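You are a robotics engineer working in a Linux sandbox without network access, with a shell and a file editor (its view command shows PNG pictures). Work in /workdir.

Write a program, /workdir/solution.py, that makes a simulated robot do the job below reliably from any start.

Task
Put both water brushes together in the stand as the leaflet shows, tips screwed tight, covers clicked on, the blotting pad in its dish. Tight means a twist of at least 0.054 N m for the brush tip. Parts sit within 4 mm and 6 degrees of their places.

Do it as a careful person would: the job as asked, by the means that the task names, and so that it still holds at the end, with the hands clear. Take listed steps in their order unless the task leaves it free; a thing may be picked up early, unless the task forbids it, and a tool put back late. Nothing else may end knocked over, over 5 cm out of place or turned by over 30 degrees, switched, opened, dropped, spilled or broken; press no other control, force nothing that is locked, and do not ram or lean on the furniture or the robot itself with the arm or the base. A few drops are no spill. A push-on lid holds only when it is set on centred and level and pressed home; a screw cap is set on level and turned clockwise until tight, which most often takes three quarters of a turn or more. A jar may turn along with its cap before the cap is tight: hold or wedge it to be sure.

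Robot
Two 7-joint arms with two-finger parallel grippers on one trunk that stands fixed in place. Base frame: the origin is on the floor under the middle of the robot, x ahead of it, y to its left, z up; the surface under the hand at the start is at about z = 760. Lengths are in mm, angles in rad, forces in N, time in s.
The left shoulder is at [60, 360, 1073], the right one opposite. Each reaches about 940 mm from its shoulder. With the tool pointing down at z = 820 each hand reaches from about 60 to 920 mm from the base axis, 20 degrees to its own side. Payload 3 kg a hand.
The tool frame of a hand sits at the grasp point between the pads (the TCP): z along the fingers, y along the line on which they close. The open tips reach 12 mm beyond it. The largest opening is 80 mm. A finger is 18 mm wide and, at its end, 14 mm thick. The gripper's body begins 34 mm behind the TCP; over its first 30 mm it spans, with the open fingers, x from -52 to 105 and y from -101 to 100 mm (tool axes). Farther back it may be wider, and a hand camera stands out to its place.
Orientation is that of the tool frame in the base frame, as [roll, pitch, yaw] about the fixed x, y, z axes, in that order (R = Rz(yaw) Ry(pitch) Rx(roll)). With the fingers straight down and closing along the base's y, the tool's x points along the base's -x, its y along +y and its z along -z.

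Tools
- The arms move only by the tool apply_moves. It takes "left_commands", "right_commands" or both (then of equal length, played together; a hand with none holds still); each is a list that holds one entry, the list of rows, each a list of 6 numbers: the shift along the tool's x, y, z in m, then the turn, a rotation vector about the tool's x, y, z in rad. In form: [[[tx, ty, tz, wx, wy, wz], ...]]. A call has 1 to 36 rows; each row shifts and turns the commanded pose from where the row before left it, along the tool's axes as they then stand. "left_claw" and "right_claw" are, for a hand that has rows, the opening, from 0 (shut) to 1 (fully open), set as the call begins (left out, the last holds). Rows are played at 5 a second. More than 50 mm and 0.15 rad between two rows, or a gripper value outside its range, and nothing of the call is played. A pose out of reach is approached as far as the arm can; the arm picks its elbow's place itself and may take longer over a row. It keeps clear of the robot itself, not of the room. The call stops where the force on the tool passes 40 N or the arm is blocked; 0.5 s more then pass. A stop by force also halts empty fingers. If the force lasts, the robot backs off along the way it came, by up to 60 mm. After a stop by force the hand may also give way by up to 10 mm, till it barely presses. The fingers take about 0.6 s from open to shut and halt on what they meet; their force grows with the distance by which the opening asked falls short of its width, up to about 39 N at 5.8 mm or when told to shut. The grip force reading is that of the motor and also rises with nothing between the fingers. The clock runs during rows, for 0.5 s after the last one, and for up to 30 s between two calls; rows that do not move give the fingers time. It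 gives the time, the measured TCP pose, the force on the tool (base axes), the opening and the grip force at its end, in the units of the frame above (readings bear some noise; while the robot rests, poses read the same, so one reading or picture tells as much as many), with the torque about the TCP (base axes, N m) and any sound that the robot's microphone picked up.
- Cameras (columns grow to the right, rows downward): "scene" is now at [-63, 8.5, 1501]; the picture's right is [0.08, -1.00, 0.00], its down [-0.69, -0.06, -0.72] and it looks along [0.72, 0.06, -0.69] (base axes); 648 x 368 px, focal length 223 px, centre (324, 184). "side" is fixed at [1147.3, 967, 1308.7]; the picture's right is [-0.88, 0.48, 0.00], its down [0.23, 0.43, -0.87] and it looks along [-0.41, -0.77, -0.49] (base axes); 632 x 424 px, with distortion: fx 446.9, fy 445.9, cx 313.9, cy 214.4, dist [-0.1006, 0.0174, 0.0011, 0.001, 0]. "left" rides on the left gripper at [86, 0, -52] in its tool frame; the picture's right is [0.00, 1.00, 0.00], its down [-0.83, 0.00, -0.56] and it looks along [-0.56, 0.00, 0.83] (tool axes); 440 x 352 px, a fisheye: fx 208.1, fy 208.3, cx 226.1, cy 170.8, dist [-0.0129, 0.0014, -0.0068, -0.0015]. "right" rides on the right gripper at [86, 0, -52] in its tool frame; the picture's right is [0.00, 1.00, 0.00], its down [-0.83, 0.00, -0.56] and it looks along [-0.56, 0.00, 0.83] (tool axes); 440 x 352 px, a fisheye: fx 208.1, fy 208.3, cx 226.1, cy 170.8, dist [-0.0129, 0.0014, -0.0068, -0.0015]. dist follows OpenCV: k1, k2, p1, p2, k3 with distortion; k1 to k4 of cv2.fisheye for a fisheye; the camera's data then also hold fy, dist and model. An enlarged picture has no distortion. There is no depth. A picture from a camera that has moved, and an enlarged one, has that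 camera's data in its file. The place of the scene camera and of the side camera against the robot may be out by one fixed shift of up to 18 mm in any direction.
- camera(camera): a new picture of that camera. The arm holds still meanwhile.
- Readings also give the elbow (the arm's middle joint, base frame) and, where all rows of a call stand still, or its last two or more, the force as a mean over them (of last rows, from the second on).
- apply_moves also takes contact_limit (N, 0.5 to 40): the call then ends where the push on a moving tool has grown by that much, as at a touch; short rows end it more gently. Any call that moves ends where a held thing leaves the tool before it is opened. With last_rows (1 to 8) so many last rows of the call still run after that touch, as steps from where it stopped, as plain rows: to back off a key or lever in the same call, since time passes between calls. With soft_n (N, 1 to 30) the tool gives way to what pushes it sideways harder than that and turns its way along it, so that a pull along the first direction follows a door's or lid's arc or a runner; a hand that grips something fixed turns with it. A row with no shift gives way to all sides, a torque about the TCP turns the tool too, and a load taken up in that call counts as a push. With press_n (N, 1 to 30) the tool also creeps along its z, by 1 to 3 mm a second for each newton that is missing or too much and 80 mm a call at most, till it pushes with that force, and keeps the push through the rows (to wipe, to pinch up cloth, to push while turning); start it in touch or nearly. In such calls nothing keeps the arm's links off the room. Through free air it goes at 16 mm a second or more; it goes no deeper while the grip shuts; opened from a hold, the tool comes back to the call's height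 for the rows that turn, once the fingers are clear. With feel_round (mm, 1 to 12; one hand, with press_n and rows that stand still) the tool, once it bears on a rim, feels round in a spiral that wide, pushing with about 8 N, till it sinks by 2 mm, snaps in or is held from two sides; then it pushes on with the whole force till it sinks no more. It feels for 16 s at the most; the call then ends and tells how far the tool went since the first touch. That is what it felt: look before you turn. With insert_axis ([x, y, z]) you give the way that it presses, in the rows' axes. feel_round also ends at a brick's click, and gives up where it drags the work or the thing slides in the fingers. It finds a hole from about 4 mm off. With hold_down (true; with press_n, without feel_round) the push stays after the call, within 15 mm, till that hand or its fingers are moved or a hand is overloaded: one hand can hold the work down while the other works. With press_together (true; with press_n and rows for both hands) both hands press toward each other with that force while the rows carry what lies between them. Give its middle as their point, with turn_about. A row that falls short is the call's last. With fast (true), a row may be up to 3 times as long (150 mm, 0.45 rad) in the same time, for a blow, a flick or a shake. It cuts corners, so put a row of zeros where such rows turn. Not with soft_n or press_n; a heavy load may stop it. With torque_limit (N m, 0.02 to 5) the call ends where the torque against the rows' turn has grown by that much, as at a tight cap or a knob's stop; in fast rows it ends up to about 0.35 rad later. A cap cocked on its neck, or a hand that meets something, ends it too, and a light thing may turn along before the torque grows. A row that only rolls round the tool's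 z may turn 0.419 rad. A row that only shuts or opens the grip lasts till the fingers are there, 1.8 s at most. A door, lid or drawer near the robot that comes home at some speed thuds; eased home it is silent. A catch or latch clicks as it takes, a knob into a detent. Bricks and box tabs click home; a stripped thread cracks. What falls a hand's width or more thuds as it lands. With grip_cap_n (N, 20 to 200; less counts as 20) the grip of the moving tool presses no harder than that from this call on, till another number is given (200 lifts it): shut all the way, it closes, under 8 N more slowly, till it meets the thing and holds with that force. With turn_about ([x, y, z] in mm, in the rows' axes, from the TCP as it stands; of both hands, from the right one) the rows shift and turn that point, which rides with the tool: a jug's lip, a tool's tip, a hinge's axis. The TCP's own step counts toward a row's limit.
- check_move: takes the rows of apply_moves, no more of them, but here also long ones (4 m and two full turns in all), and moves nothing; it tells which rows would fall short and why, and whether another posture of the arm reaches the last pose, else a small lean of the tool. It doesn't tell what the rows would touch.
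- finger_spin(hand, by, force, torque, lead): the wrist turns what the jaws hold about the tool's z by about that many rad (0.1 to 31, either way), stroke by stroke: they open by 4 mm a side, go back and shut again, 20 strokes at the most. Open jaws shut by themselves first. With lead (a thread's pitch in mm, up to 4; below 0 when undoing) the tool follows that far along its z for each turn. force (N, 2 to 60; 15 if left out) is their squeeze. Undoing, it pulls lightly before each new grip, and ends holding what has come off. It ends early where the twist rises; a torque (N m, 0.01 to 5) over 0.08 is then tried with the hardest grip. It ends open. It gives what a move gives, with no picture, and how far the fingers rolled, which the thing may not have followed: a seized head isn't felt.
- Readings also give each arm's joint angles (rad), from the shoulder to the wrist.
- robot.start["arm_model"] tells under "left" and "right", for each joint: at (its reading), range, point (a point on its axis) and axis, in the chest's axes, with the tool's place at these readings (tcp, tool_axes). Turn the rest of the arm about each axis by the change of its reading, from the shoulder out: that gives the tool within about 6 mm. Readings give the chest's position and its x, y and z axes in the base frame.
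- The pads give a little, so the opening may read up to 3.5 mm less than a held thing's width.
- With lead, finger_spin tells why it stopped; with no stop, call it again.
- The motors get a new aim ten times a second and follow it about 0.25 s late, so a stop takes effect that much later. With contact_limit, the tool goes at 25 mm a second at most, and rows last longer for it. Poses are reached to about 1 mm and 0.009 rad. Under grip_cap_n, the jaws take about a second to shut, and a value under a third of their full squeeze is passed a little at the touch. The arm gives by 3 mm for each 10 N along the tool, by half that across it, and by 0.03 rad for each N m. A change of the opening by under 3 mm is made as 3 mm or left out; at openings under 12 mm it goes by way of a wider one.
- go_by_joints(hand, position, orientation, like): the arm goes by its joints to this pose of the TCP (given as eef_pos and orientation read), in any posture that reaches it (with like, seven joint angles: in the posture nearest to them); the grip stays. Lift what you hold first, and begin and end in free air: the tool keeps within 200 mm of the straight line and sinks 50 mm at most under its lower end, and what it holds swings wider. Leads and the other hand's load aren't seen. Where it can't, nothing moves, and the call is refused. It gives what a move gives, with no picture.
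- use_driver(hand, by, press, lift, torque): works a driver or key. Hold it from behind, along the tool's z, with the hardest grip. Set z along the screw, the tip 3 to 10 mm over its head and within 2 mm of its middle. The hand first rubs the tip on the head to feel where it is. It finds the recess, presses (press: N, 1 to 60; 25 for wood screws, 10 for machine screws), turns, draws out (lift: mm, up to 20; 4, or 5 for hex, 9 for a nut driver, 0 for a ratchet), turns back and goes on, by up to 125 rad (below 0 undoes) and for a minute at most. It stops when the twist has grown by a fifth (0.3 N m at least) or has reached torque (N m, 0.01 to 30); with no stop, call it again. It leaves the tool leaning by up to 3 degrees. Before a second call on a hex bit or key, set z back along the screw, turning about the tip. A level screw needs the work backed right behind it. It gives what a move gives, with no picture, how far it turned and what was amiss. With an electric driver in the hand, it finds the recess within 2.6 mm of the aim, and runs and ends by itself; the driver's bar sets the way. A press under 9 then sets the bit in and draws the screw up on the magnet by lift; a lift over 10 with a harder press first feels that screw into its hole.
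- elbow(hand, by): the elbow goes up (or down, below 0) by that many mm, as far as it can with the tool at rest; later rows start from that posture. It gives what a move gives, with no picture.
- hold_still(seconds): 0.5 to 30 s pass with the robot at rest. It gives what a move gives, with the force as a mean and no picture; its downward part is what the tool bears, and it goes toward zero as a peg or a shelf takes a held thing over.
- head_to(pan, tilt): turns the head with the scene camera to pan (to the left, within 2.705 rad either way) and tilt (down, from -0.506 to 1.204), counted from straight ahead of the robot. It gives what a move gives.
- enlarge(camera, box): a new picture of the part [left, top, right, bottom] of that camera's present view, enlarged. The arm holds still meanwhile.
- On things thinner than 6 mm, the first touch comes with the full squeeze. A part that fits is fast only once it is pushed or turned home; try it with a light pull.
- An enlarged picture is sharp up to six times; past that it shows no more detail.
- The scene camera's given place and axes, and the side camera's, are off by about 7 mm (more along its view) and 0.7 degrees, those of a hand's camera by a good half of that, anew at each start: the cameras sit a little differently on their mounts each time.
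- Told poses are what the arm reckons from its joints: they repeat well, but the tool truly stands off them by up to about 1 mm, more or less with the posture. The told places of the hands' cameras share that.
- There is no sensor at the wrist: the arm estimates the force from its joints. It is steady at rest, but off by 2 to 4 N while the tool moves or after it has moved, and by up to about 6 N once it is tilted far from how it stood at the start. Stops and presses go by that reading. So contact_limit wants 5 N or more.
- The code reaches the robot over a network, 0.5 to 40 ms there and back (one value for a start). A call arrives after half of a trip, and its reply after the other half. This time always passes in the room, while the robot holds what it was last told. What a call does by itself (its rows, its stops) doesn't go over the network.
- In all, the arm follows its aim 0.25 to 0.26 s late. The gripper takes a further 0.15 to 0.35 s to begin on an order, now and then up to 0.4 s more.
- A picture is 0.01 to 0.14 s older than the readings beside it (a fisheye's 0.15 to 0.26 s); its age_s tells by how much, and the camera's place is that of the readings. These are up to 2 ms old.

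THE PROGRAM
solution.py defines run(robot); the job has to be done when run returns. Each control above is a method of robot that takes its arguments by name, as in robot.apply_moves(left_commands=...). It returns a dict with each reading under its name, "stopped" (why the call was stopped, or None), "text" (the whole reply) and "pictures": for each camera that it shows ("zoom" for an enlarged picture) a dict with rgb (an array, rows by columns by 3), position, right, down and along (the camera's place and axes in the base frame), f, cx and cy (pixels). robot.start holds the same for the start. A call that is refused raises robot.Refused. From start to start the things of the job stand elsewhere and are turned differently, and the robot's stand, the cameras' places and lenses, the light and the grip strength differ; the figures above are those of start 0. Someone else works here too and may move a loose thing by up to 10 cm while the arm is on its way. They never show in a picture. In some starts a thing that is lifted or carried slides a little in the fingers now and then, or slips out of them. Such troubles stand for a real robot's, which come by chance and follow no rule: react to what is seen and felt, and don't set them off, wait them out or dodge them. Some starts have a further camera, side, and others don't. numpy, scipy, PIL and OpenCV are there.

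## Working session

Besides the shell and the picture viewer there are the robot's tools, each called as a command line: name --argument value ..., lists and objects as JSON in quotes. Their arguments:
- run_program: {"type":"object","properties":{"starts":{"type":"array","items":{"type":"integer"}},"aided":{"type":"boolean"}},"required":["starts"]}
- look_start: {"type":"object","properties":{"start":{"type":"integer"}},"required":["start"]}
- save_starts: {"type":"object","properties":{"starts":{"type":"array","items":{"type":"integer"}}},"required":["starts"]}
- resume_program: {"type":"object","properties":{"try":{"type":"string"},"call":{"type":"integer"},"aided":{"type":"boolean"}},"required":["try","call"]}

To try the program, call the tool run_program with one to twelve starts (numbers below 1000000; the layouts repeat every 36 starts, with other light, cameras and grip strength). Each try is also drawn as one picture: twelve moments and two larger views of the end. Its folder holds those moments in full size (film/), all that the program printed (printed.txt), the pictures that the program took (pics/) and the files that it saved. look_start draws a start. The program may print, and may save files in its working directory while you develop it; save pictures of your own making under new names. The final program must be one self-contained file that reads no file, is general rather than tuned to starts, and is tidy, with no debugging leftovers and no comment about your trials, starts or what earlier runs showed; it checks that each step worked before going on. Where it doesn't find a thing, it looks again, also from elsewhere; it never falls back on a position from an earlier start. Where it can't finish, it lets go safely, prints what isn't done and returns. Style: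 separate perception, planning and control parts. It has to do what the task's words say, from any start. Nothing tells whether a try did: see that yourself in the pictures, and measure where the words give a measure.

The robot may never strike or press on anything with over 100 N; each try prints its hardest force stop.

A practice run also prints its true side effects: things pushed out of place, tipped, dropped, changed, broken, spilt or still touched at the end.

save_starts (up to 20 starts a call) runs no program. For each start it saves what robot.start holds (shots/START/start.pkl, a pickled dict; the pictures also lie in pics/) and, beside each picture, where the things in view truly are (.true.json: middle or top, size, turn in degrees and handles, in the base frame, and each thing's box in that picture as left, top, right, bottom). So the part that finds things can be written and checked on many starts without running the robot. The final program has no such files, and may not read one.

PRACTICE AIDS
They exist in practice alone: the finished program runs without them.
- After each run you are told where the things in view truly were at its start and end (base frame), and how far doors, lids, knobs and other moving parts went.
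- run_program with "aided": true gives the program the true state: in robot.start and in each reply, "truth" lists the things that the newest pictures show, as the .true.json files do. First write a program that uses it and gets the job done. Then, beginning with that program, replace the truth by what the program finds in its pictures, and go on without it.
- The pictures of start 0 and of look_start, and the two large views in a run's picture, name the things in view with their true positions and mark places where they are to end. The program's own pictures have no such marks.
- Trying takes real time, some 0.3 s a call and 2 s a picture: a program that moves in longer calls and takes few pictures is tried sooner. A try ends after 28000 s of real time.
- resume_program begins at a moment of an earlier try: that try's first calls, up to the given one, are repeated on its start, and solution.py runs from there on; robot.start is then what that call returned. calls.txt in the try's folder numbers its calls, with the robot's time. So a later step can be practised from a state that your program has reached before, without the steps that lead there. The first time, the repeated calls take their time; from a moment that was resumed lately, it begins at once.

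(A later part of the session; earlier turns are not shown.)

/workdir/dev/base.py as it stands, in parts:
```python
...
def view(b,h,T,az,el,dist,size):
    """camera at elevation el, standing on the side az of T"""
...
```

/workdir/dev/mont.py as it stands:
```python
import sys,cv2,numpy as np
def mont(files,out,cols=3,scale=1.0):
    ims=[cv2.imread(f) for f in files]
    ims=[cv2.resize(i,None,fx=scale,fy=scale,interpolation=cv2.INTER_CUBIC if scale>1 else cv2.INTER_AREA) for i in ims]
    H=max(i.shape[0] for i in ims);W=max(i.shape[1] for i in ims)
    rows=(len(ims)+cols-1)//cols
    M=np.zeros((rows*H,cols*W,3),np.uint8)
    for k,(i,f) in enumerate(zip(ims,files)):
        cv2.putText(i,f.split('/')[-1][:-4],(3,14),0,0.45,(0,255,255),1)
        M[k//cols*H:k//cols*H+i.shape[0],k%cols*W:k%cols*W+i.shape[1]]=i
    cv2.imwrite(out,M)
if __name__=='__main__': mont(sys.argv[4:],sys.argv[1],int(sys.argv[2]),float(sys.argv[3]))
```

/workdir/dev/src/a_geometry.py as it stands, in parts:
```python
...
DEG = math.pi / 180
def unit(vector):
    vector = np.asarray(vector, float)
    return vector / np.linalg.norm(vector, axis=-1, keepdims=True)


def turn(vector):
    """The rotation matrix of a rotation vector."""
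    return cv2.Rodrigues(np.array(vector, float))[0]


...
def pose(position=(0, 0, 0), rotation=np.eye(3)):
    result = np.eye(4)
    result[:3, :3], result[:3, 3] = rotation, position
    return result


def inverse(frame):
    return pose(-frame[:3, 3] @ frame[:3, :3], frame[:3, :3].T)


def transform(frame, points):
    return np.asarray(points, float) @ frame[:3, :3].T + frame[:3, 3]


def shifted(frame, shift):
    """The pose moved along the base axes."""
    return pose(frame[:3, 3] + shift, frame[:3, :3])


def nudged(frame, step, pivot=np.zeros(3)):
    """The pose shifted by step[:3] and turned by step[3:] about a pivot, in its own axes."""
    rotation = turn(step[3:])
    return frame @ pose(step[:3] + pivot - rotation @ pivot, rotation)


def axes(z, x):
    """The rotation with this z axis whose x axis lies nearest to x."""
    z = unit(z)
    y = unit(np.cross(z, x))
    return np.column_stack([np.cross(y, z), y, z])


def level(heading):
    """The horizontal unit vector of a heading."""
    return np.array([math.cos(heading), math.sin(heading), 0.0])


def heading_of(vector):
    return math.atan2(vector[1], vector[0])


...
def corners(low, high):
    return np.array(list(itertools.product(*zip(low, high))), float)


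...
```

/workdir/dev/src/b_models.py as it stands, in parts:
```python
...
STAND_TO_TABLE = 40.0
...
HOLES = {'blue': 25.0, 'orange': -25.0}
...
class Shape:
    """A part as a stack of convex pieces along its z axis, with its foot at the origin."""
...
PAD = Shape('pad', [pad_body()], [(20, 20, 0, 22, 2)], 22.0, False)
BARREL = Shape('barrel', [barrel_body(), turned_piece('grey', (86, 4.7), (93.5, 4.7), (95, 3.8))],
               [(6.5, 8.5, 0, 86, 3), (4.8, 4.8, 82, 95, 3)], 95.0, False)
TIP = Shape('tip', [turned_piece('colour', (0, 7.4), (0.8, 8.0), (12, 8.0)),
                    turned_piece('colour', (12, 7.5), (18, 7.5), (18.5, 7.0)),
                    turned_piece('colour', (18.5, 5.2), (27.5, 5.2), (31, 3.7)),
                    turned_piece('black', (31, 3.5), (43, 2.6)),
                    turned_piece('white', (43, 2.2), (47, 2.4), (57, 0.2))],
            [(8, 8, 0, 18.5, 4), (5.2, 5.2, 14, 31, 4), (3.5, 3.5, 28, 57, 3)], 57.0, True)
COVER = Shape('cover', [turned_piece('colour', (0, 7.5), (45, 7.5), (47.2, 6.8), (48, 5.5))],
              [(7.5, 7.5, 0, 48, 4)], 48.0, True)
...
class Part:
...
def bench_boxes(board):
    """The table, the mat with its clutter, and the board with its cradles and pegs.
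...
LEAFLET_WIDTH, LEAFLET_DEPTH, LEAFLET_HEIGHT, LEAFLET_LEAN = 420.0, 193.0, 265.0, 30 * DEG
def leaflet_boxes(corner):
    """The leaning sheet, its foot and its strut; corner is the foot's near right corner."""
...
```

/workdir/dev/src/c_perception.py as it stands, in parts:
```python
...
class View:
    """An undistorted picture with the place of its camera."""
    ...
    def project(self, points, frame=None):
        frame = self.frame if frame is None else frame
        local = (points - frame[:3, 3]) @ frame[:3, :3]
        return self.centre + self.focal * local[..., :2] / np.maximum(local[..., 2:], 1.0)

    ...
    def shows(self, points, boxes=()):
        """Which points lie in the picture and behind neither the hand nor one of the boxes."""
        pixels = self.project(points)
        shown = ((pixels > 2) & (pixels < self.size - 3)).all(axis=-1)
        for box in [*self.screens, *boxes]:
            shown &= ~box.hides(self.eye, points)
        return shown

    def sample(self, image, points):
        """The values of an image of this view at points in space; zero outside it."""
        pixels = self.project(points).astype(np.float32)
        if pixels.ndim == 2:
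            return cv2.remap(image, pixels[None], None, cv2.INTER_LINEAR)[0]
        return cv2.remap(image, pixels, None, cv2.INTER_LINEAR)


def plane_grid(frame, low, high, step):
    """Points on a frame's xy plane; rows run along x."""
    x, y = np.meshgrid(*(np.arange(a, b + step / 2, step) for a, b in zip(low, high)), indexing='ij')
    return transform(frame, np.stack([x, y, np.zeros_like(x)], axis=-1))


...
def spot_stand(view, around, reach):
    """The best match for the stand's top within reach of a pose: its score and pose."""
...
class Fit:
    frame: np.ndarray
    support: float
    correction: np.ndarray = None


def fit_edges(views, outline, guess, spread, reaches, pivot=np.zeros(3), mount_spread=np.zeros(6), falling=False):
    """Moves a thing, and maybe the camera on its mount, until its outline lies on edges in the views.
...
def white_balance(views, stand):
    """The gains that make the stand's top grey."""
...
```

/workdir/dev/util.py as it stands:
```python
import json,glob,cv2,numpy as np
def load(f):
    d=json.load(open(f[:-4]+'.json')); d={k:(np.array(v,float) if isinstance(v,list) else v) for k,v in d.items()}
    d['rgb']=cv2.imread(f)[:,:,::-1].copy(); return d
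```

run_program --starts '[1,4]' --aided true

```text
start 1: the program ran to its end; ended at 72 s after 46 calls; force stops 0; side effects: none; picture: runs/018_start1/film.png
truly, at the start (base frame, mm): blotting pad middle [678.0, -117.0, 777.0], turned 22.0 degrees; brush barrel middle [790.0, 129.0, 780.0], turned 180.0 degrees; brush barrel middle [790.0, -170.0, 780.0], turned 0.0 degrees; brush tip middle [649.0, 104.0, 768.0], turned -116.0 degrees; brush cover middle [857.0, 92.0, 768.0], turned 23.0 degrees; brush tip middle [762.0, -169.0, 772.0], turned 1.0 degrees; brush cover middle [705.0, 37.0, 773.0], turned -67.0 degrees; water brush leaflet middle [752.0, 436.0, 893.0], turned -88.0 degrees; brush stand middle [780.0, -24.0, 783.0], turned -90.0 degrees; project board middle [750.0, -20.0, 770.0], turned -90.0 degrees; water brush middle [914.0, 31.0, 772.0], turned 146.0 degrees; blue card middle [935.0, 335.0, 760.0], its own corners [[876.0, 372.0, 760.0], [881.0, 290.0, 760.0], [994.0, 298.0, 760.0], [989.0, 380.0, 760.0]], 100% lying open; brush head middle [970.0, 72.0, 772.0], turned 149.0 degrees; harbour brush pen middle [989.0, 180.0, 770.0], turned -105.0 degrees
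truly, at the end (base frame, mm): blotting pad middle [678.0, -117.0, 777.0], turned 22.0 degrees; brush barrel middle [790.0, 129.0, 780.0], turned 180.0 degrees; brush barrel middle [790.0, -170.0, 780.0], turned 0.0 degrees; brush tip middle [649.0, 104.0, 768.0], turned -116.0 degrees; brush cover middle [857.0, 92.0, 768.0], turned 23.0 degrees; brush tip middle [762.0, -169.0, 772.0], turned 1.0 degrees; brush cover middle [705.0, 37.0, 773.0], turned -67.0 degrees; water brush leaflet middle [752.0, 436.0, 893.0], turned -88.0 degrees
head [776.  16. 800.] 0.0
left [779.84   5.83 799.73] 0.6383080154950715 [-2.88 -3.84 -5.2 ] [-0.6   0.33 -0.19] [0.97 0.99 1.05] 1.469850821
no view 75
right [780.26   5.21 799.61] 0.18133678411532025 [-1.05  1.03  0.95] [ 0.4   0.16 -0.22] [0.99 0.98 1.03] 1.5802088410000001
no view 75

start 4: the program ran to its end; ended at 64 s after 46 calls; force stops 0; side effects: none; picture: runs/018_start4/film.png
truly, at the start (base frame, mm): blotting pad middle [544.0, -156.0, 777.0], turned -105.0 degrees; brush barrel middle [640.0, 30.0, 780.0], turned 180.0 degrees; brush barrel middle [640.0, -270.0, 780.0], turned 0.0 degrees; brush tip middle [592.0, 71.0, 772.0], turned 68.0 degrees; brush cover middle [594.0, 32.0, 774.0], turned 38.0 degrees; brush tip middle [511.0, -18.0, 771.0], turned -175.0 degrees; brush cover middle [568.0, -239.0, 774.0], turned 50.0 degrees; water brush leaflet middle [603.0, 377.0, 893.0], turned -86.0 degrees; brush stand middle [630.0, -123.0, 783.0], turned -90.0 degrees; project board middle [600.0, -120.0, 770.0], turned -90.0 degrees; blank white card middle [767.0, -316.0, 765.0], its own corners [[725.0, -372.0, 765.0], [807.0, -373.0, 765.0], [809.0, -260.0, 765.0], [727.0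, -259.0, 765.0]], 100% lying open; water brush middle [764.0, -69.0, 772.0], turned 146.0 degrees; blue card middle [785.0, 235.0, 760.0], its own corners [[726.0, 272.0, 760.0], [731.0, 190.0, 760.0], [844.0, 198.0, 760.0], [839.0, 280.0, 760.0]], 100% lying open; sponge middle [780.0, -475.0, 776.0]; brush head middle [820.0, -28.0, 772.0], turned 149.0 degrees; harbour brush pen middle [838.0, 80.0, 770.0], turned -105.0 degrees
truly, at the end (base frame, mm): blotting pad middle [544.0, -156.0, 777.0], turned -105.0 degrees; brush barrel middle [640.0, 30.0, 780.0], turned 180.0 degrees; brush barrel middle [640.0, -270.0, 780.0], turned 0.0 degrees; brush tip middle [592.0, 71.0, 772.0], turned 68.0 degrees; brush cover middle [594.0, 32.0, 774.0], turned 38.0 degrees; brush tip middle [511.0, -18.0, 771.0], turned -175.0 degrees; brush cover middle [568.0, -239.0, 774.0], turned 50.0 degrees; water brush leaflet middle [603.0, 377.0, 893.0], turned -86.0 degrees
head [644. -78. 800.] 0.0
left [630.07 -95.13 799.92] 0.09535750809500847 [ 1.08 -3.19 -2.3 ] [ 0.09 -0.07  0.16] [0.98 1.   1.02] 1.463213533
no view 75
right [629.64 -95.22 799.96] 0.2771714943254127 [-0.18 -0.84 -3.33] [ 0.33 -0.07 -0.25] [1.   1.   1.01] 1.4917445899999997
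no view 75
```

```bash
cd /workdir; ls runs/018_start1 runs/018_start1/pics; python3 dev/mont.py /tmp/m.png 4 0.8 $(ls runs/018_start1/pics/*zoom.png) $(ls runs/018_start4/pics/*zoom.png | head -2)
```

```text
runs/018_start1:
calls.txt
film
film.png
log.pkl
pics
printed.txt
solution.py

runs/018_start1/pics:
000_left.json
000_left.png
000_right.json
000_right.png
000_scene.json
000_scene.png
000_side.json
000_side.png
006_zoom.json
006_zoom.png
009_zoom.json
009_zoom.png
013_zoom.json
013_zoom.png
016_zoom.json
016_zoom.png
020_zoom.json
020_zoom.png
024_zoom.json
024_zoom.png
028_zoom.json
028_zoom.png
031_zoom.json
031_zoom.png
037_zoom.json
037_zoom.png
040_zoom.json
040_zoom.png
044_zoom.json
044_zoom.png
048_zoom.json
048_zoom.png
052_zoom.json
052_zoom.png
056_zoom.json
056_zoom.png
```

View /tmp/m.png

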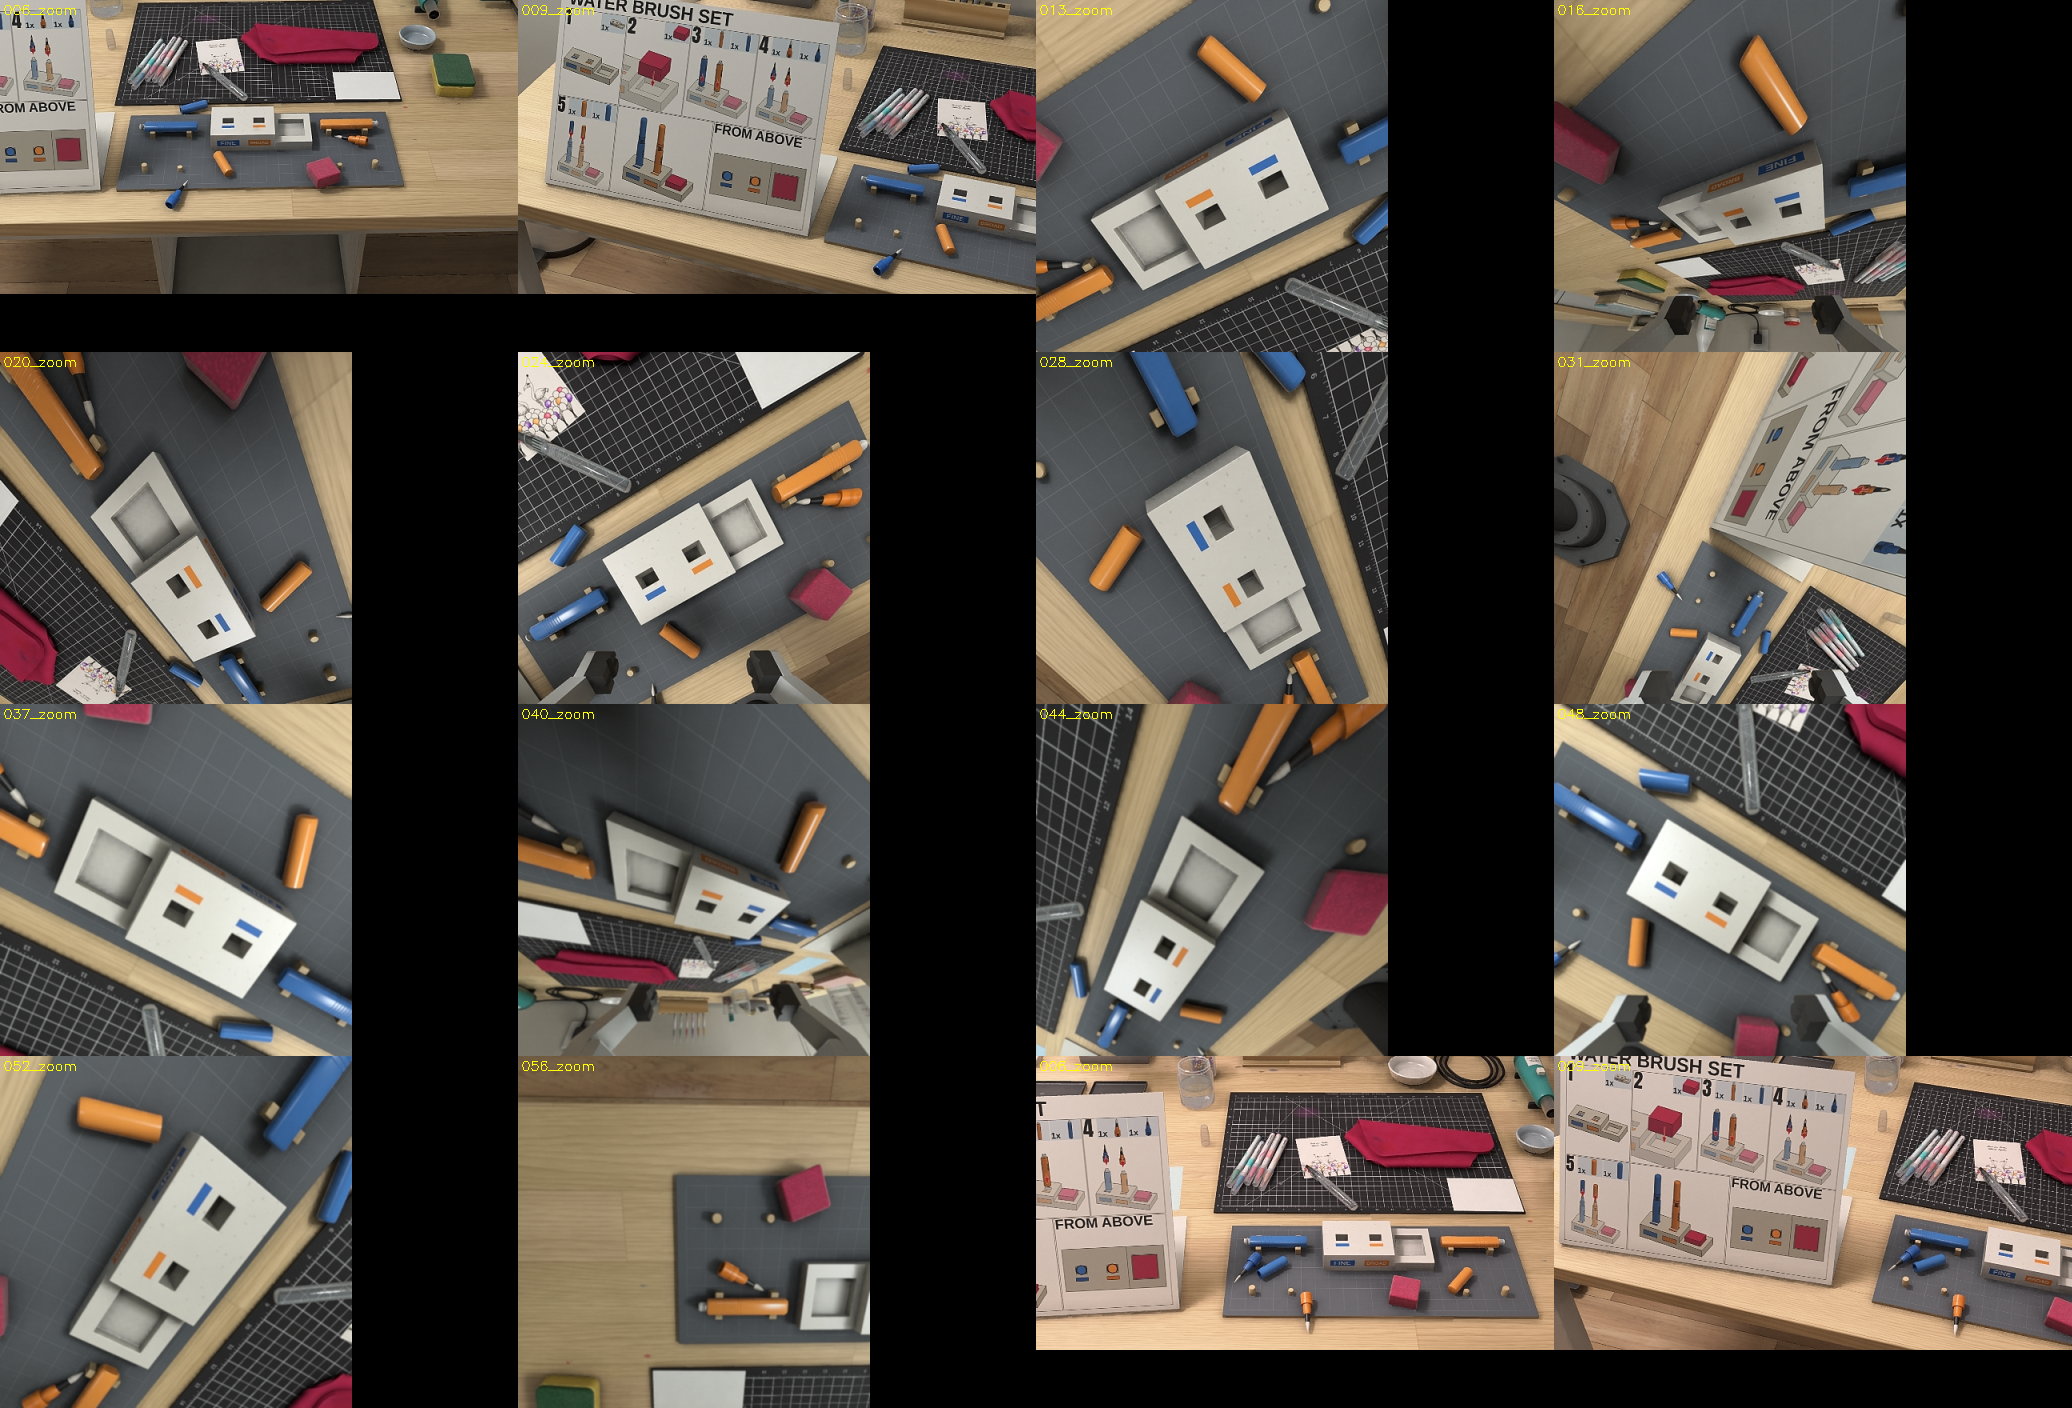

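```bash
cd /workdir/dev/src && cat >> c_perception.py <<'E'
HUES = {'orange': (26, 9), 'blue': (214, 14), 'magenta': (343, 12)}
LEAST_SATURATION = {'orange': 0.58, 'blue': 0.42, 'magenta': 0.42}


def colour_evidence(view, colour):
    """From 1 where a pixel surely has the colour to -1 where it surely has not."""
    hue, saturation, value = cv2.split(cv2.cvtColor(cv2.GaussianBlur(view.rgb, (0, 0), 0.7), cv2.COLOR_RGB2HSV))
    middle, width = HUES[colour]
    astray = np.abs((hue - middle + 180) % 360 - 180)
    return np.clip(np.minimum.reduce([(saturation - LEAST_SATURATION[colour]) / 0.08,
                                      (width + 3 - astray) / 3, (value - 22) / 10]), -1, 1)


def paper_evidence(view):
    """1 on white paper, -1 on wood, 0 elsewhere."""
    hue, saturation, value = cv2.split(cv2.cvtColor(cv2.GaussianBlur(view.rgb, (0, 0), 1), cv2.COLOR_RGB2HSV))
    paper = (saturation < 0.14) & (value > 0.5 * np.percentile(value, 90))
    wood = (saturation > 0.24) & (hue > 15) & (hue < 55)
    return paper.astype(np.float32) - wood


def fill_hull(canvas, pixels, value=1):
    hull = cv2.convexHull(np.round(pixels * 16).astype(np.int32))
    cv2.fillConvexPoly(canvas, hull, value, cv2.LINE_8, 4)


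def nearest_last(shape, eye):
    """The pieces of a shape in the order in which they cover each other, for an eye in its frame."""
    def depth(piece):
        heights = piece[0][:, 2]
        return abs(np.clip(eye[2], heights.min(), heights.max()) - eye[2])

    return sorted(shape.pieces, key=depth, reverse=True)


def lying(shape, middle, heading):
    """The pose of a part that lies on a level surface, its middle over a point of that surface."""
    if shape is PAD:
        return pose(middle, turn(Z * heading))
    droop, height = {'barrel': (0, 6.5), 'tip': (10 * DEG, 5.7), 'cover': (0, 7.5)}[shape.name]
    rotation = axes(level(heading) * math.cos(droop) - Z * math.sin(droop), Z)
    return pose(middle + Z * height, rotation) @ pose(-shape.middle)


def evidence_without(view, colour, others):
    """Colour evidence in which the pixels of other parts, and of the hand, count for nothing."""
    evidence = colour_evidence(view, colour)
    taken = np.zeros(evidence.shape, np.uint8)
    for other in others:
        for vertices, _ in other.shape.pieces:
            grown = vertices + 1.2 * unit(vertices - vertices.mean(axis=0))
            fill_hull(taken, view.project(transform(other.frame, grown)))
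    evidence[taken > 0] = np.minimum(evidence[taken > 0], -0.3)
    return evidence


def spot_part(view, part, surface, low, high, others):
    """Places on a surface where the part may lie, best first, each with a score of up to 1."""
    shape = part.shape
    grid = plane_grid(surface, low, high, 1.0)
    evidence = view.sample(evidence_without(view, part.colour, others) + 1, grid) - 1
    count, _, blobs, _ = cv2.connectedComponentsWithStats((evidence > 0).astype(np.uint8))
    reach = int(0.6 * max(shape.length, 60)) + 24
    evidence = cv2.copyMakeBorder(evidence, *[reach] * 4, cv2.BORDER_CONSTANT, value=-1)
    found = []
    for left, top, width, height, area in blobs[1:count]:
        if not 120 < area < 7000:
            continue
        window = evidence[top:top + height + 2 * reach, left:left + width + 2 * reach]
        ray = transform(inverse(surface), grid[top + height // 2, left + width // 2]) - transform(inverse(surface), view.eye)
        best = (-9.0, None)
        for heading in np.arange(0, 90 if shape is PAD else 360, 7.5) * DEG:
            frame = lying(shape, np.zeros(3), heading)
            inside = np.zeros((2 * reach + 1, 2 * reach + 1), np.uint8)
            for vertices, material in nearest_last(shape, transform(inverse(frame), -ray)):
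                points = transform(frame, vertices)
                shadow = points[:, :2] - points[:, 2:] * ray[:2] / ray[2]
                fill_hull(inside, shadow[:, ::-1] + reach, int(material == 'colour'))
            inside = cv2.erode(inside, np.ones((2, 2), np.uint8))
            ring = cv2.dilate(inside, np.ones((9, 9), np.uint8)) - cv2.dilate(inside, np.ones((3, 3), np.uint8))
            template = (inside / inside.sum() - 0.8 * ring / ring.sum()).astype(np.float32)
            scores = cv2.matchTemplate(window, template, cv2.TM_CCORR) / 1.8
            row, column = np.unravel_index(scores.argmax(), scores.shape)
            if scores[row, column] > best[0]:
                best = (float(scores[row, column]), surface @ lying(shape, np.array([low[0] + top + row, low[1] + left + column, 0.0]), heading))
        found.append(best)
    return sorted(found, key=lambda entry: -entry[0])


def search(score, spread, rounds=7, tries=120):
    """The step within about the spread that scores best, by ever narrower random trials."""
    random = np.random.default_rng(0)
    best, width = np.zeros(len(spread)), np.array(spread, float)
    middle = best
    for _ in range(rounds):
        steps = np.vstack([best, middle + width * random.standard_normal((tries, len(spread)))])
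        order = np.argsort([-score(step) for step in steps])
        elite = steps[order[:tries // 8]]
        best, middle, width = elite[0], elite[:tries // 16].mean(axis=0), 0.75 * elite.std(axis=0) + 0.3 * width
    return best


class Silhouette:
    """Scores poses of a shape by how well its coloured pieces cover the evidence of a view."""

    def __init__(self, view, shape, evidence, guess, slack):
        self.view, self.shape = view, shape
        around = corners(shape.vertices().min(axis=0) - slack, shape.vertices().max(axis=0) + slack)
        pixels = view.project(transform(guess, around))
        self.low = np.clip(pixels.min(axis=0), 0, view.size - 8).astype(int)
        high = np.clip(pixels.max(axis=0), self.low + 8, view.size).astype(int)
        crop = evidence[self.low[1]:high[1], self.low[0]:high[0]]
        self.scale = min(1.0, 150 / max(crop.shape))
        self.evidence = cv2.resize(crop, None, fx=self.scale, fy=self.scale, interpolation=cv2.INTER_AREA)
        self.coloured = np.maximum(self.evidence, 0)
        self.pieces = nearest_last(shape, transform(inverse(guess), view.eye))
        self.area = max(1, np.count_nonzero(self.draw(guess) == 1))

    def draw(self, frame):
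        """1 on the coloured pieces and 2 on the others."""
        canvas = np.zeros(self.evidence.shape, np.uint8)
        eye = inverse(frame) @ self.view.frame
        for vertices, material in self.pieces:
            pixels = (self.view.project(vertices, eye) + 0.5 - self.low) * self.scale - 0.5
            fill_hull(canvas, pixels, 1 if material == 'colour' else 2)
        return canvas

    def score(self, frame):
        canvas = self.draw(frame)
        return (self.evidence[canvas == 1].sum() - self.coloured[canvas == 2].sum()) / self.area

    def cover(self, frame):
        """The share of the coloured pieces that shows the colour."""
        inside = self.evidence[self.draw(frame) == 1]
        return float((inside > 0).mean()) if inside.size else 0.0


def shape_outline(shape, boxes):
    """An outline function for fit_edges: where a shape's pieces stand out from what is behind them."""
    def outline(view, frame):
        pieces = nearest_last(shape, transform(inverse(frame), view.eye))
        pixels = [view.project(transform(frame, vertices)) for vertices, _ in pieces]
        loops = [cv2.convexHull(points.astype(np.float32), returnPoints=False)[:, 0] for points in pixels]
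        all_points, all_normals = [], []
        for k, ((vertices, material), loop) in enumerate(zip(pieces, loops)):
            following = np.roll(loop, -1)
            sides = pixels[k][following] - pixels[k][loop]
            lengths = np.linalg.norm(sides, axis=1) + 1e-9
            ends = np.cumsum(lengths)
            marks = np.arange(2, ends[-1], max(4, ends[-1] / 150))
            side = np.searchsorted(ends, marks)
            share = (1 - (ends[side] - marks) / lengths[side])[:, None]
            points = (1 - share) * vertices[loop[side]] + share * vertices[following[side]]
            normals = sides[side][:, ::-1] * (1, -1) / lengths[side, None]
            beside = view.project(transform(frame, points)) + 1.5 * normals
            keep = view.shows(transform(frame, points), boxes)
            for j, (_, other_material) in enumerate(pieces):
                if j > k or (j < k and other_material == material):
                    hull = pixels[j][loops[j]].astype(np.float32)
                    keep &= np.array([cv2.pointPolygonTest(hull, tuple(p), False) < 0 for p in beside.tolist()], bool)
            all_points.append(points[keep])
            all_normals.append(normals[keep])
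        return np.vstack(all_points), np.vstack(all_normals)

    return outline


def fit_part(views, part, guess, spread, others=(), boxes=(), pivot=None):
    """The pose of a part near a guess, first by its colour and then by its edges."""
    shape, spread = part.shape, np.array(spread, float)
    pivot = shape.middle if pivot is None else pivot
    slack = 2.5 * spread[:3].max() + 4
    silhouettes = [Silhouette(view, shape, evidence_without(view, part.colour, others), guess, slack) for view in views]

    def score(step):
        frame = nudged(guess, step, pivot)
        unlikely = ((step / np.maximum(spread, 1e-9)) ** 2).sum()
        return np.mean([silhouette.score(frame) for silhouette in silhouettes]) - 0.003 * unlikely

    rough = nudged(guess, search(score, spread), pivot)
    scale = np.mean([view.focal / np.linalg.norm(view.eye - transform(rough, pivot)) for view in views])
    reaches = [max(2.0, mm * scale) for mm in (1.5, 1.0, 0.7, 0.4, 0.3)]
    fit = fit_edges(views, shape_outline(shape, boxes), rough, spread, reaches, pivot)
    fit.cover = np.mean([silhouette.cover(fit.frame) for silhouette in silhouettes])
    return fit


def fit_leaflet(view, board):
    """The near right corner of the leaflet, which stands to the left of the board."""
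    slant = LEAFLET_HEIGHT / math.cos(LEAFLET_LEAN)
    sheet = corners((0, 0, 0), (0, LEAFLET_WIDTH, slant)) @ turn(Y * LEAFLET_LEAN).T
    foot = corners((0, 0, 0), (LEAFLET_DEPTH, LEAFLET_WIDTH, 0))
    shape = Shape('leaflet', [(sheet, 'colour'), (foot, 'colour')], [], LEAFLET_HEIGHT, False)
    guess = board @ pose((-135, 260, -STAND_TO_TABLE))
    silhouette = Silhouette(view, shape, paper_evidence(view), guess, 80)
    step = search(lambda trial: silhouette.score(nudged(guess, trial)), (25, 30, 0, 0, 0, 0.07), rounds=9)
    return nudged(guess, step)


E
python3 - <<'E'
s=open('c_perception.py').read()
s=s.replace("    correction: np.ndarray = None\n","    correction: np.ndarray = None\n    cover: float = 0.0\n")
open('c_perception.py','w').write(s)
E
cat > /workdir/dev/lab.py <<'E'
import glob,pickle,time,json,sys
for _f in sorted(glob.glob('/workdir/dev/src/[a-f]_*.py')): exec(compile(open(_f).read(),_f,'exec'))
exec(open('/workdir/dev/util.py').read())
np.set_printoptions(precision=2,suppress=True,linewidth=200)
def draw(view,things,scale=1,boxes=(),text=''):
    im=cv2.resize(np.clip(view.rgb,0,255).astype(np.uint8)[:,:,::-1],None,fx=scale,fy=scale,interpolation=cv2.INTER_CUBIC)
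    for shape,frame in things:
        P,N=shape_outline(shape,boxes)(view,frame)
        for u in view.project(transform(frame,P)): cv2.circle(im,tuple(np.round(((u+.5)*scale-.5)*16).astype(int)),10,(0,255,0),-1,cv2.LINE_AA,4)
    cv2.putText(im,text,(3,14),0,0.45,(0,255,255),1)
    return im
def drawbox(im,view,box,scale=1):
    C=transform(box.frame,corners(-box.half,box.half)); U=((view.project(C)+.5)*scale).astype(int)
    for i in range(8):
        for b in(1,2,4):
            if not i&b: cv2.line(im,tuple(U[i]),tuple(U[i|b]),(0,0,255),1,cv2.LINE_AA)
def sheet(ims,cols,out='/tmp/m.png'):
    H=max(i.shape[0] for i in ims);W=max(i.shape[1] for i in ims); M=np.zeros(((len(ims)+cols-1)//cols*H,cols*W,3),np.uint8)
    for k,i in enumerate(ims): M[k//cols*H:k//cols*H+i.shape[0],k%cols*W:k%cols*W+i.shape[1]]=i
    cv2.imwrite(out,M)
E
cd /workdir; cat > /tmp/t.py <<'E'
exec(open('dev/lab.py').read())
ims=[]
for run in('018_start1','018_start4'):
    L=pickle.load(open(f'runs/{run}/log.pkl','rb')); stand=[e for e in L if e['tag']=='result'][0]['stand']
    v=View(L[0]['pic']); sc,seen=spot_stand(v,pose((700,0,800)),260); bal=white_balance([v],seen); off=stand[:3,3]-seen[:3,3]; print(sc,bal,off)
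    v=View(L[0]['pic'],balance=bal); v.frame=shifted(v.frame,off)
    parts=[Part(PAD,'magenta')]+[Part(s,c) for s in(BARREL,COVER,TIP) for c in HOLES]; done=[]
    t=time.time()
    for p in parts:
        r=spot_part(v,p,stand@pose((0,0,-26 if p.shape is BARREL else -34)),(-200,-340),(130,280),done)
        print(p.name,[(round(s,2),transform(f,p.shape.middle).round()) for s,f in r[:3]],round(heading_of(r[0][1][:3,2])/DEG))
        p.frame=r[0][1]; done.append(p)
    print(time.time()-t)
    im=draw(v,[(p.shape,p.frame) for p in parts],2)
    for b in bench_boxes(stand)[1:3]+bench_boxes(stand)[5:]: drawbox(im,v,b,2)
    ims.append(im)
    v=View(L[1]['pic'],balance=bal); v.frame=shifted(v.frame,off); t=time.time(); c=fit_leaflet(v,stand); print(time.time()-t,transform(c,(96.5,210,132)),heading_of(c[:3,0])/DEG)
    im=draw(v,[],1)
    for b in leaflet_boxes(c): drawbox(im,v,b,1)
    ims.append(np.vstack([im,cv2.cvtColor(((paper_evidence(v)+1)*127).astype(np.uint8),cv2.COLOR_GRAY2BGR)]))
cv2.imwrite('/tmp/m.png',np.vstack([np.hstack(ims[:2]),np.hstack(ims[2:])]))
E
python3 /tmp/t.py
```

```text
0.9239686727523804 [0.98 0.99 1.03] [  3.84 -10.17  -0.27]
magenta pad [(0.86, array([ 680., -118.,  777.])), (0.19, array([732., 282., 777.]))] 0
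blue barrel [(0.85, array([787., 131., 780.])), (0.45, array([844.,  89., 780.])), (0.23, array([618., 109., 780.]))] 91
orange barrel [(0.78, array([ 791., -160.,  780.])), (0.3, array([ 767., -164.,  780.])), (0.28, array([687.,  34., 780.]))] 91
blue cover [(0.9, array([851.,  92., 773.])), (0.5, array([629., 110., 773.]))] -67
orange cover [(0.6, array([706.,  38., 773.])), (0.36, array([ 761., -178.,  773.])), (0.1, array([758., -14., 773.]))] 23
blue tip [(0.83, array([646., 104., 771.]))] -14
orange tip [(0.65, array([ 765., -168.,  771.])), (0.18, array([758., -32., 771.]))] 68
0.964392900466919
0.07291507720947266 [752.16 437.44 891.73] 2.24396163481828
0.9113213419914246 [0.93 1.01 1.06] [-13.93 -17.13  -0.08]
magenta pad [(0.93, array([ 544., -158.,  777.]))] 0
blue barrel [(0.9, array([638.,  30., 780.])), (0.49, array([572.,  47., 780.])), (0.42, array([610.,  52., 780.]))] 90
orange barrel [(0.74, array([ 640., -260.,  780.])), (0.38, array([ 552., -232.,  780.])), (0.13, array([505., -19., 780.]))] 90
blue cover [(0.95, array([592.,  33., 773.])), (0.57, array([600.,  64., 773.]))] -52
orange cover [(0.81, array([ 570., -241.,  773.])), (0.32, array([520., -18., 773.]))] -37
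blue tip [(0.92, array([590.,  72., 772.]))] 143
orange tip [(0.53, array([540., -20., 772.]))] -7
0.8086569309234619
0.07048153877258301 [599.99 383.27 891.92] 5.649918139978449
```

View /tmp/m.png

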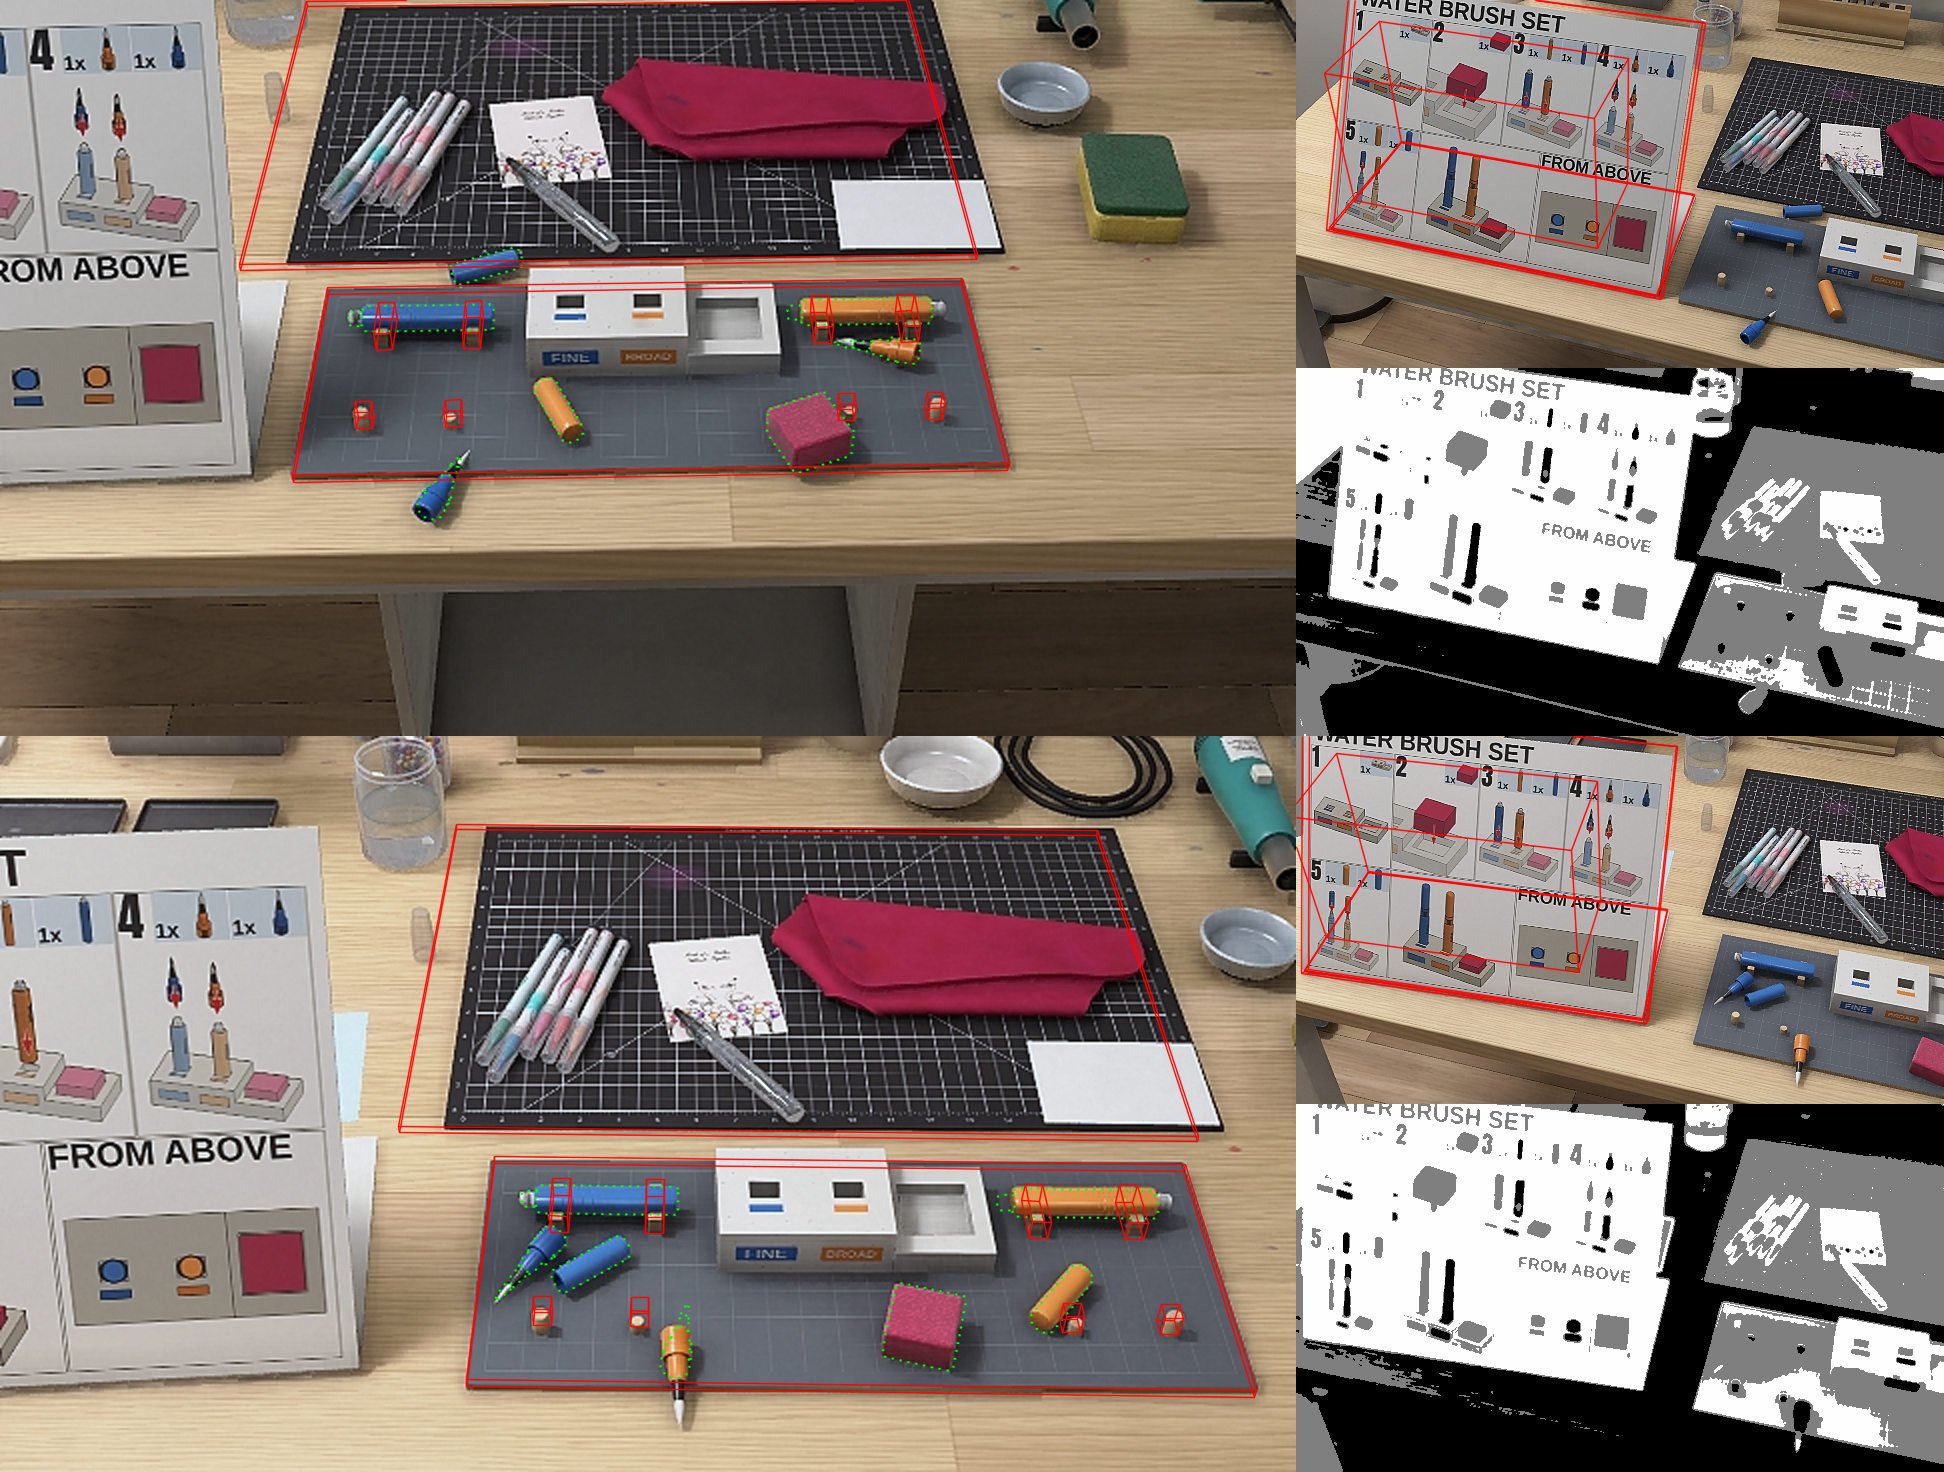

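```bash
cd /workdir; cat > /tmp/t.py <<'E'
exec(open('dev/lab.py').read())
ims=[]
def scatter(v):
    g=np.log(cv2.GaussianBlur(v.rgb,(0,0),.7)+4); a=(g[...,0]-g[...,1]).ravel(); b=(g[...,1]-g[...,2]).ravel(); c=v.rgb.reshape(-1,3)
    im=np.zeros((440,440,3),np.uint8); ok=c.max(1)>30
    U=np.clip(((a+1.1)*170).astype(int),0,439); V=np.clip(((1.4-b)*170).astype(int),0,439)
    im[V[ok],U[ok]]=np.clip(c[ok]/c[ok].max(1,keepdims=True)*255,0,255)[:,::-1]
    for k in np.arange(-1,1.5,.25):
        cv2.line(im,(int((k+1.1)*170),0),(int((k+1.1)*170),440),(70,70,70) if k else (160,160,160)); cv2.line(im,(0,int((1.4-k)*170)),(440,int((1.4-k)*170)),(70,70,70) if k else (160,160,160))
    return im
for run in('018_start1','018_start4'):
    L=pickle.load(open(f'runs/{run}/log.pkl','rb')); res=[e for e in L if e['tag']=='result']
    v=View(L[0]['pic']); sc,seen=spot_stand(v,pose((700,0,800)),260); bal=white_balance([v],seen)
    v=View(L[0]['pic'],balance=bal); v.rgb=v.rgb[100:290,150:520]; ims.append(scatter(v))
    for r in res:
        e=[e for e in L if e['tag']=='cal' and e['camera']==r['side']][3]
        ims.append(scatter(View(e['pic'],balance=r['balance'])))
for f in('009_start0/pics/055','008_start0/pics/030','006_start0/pics/066'): ims.append(scatter(View(load(f'runs/{f}_zoom.png'))))
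sheet(ims,3)
E
python3 /tmp/t.py
```

```text
(no output)
```

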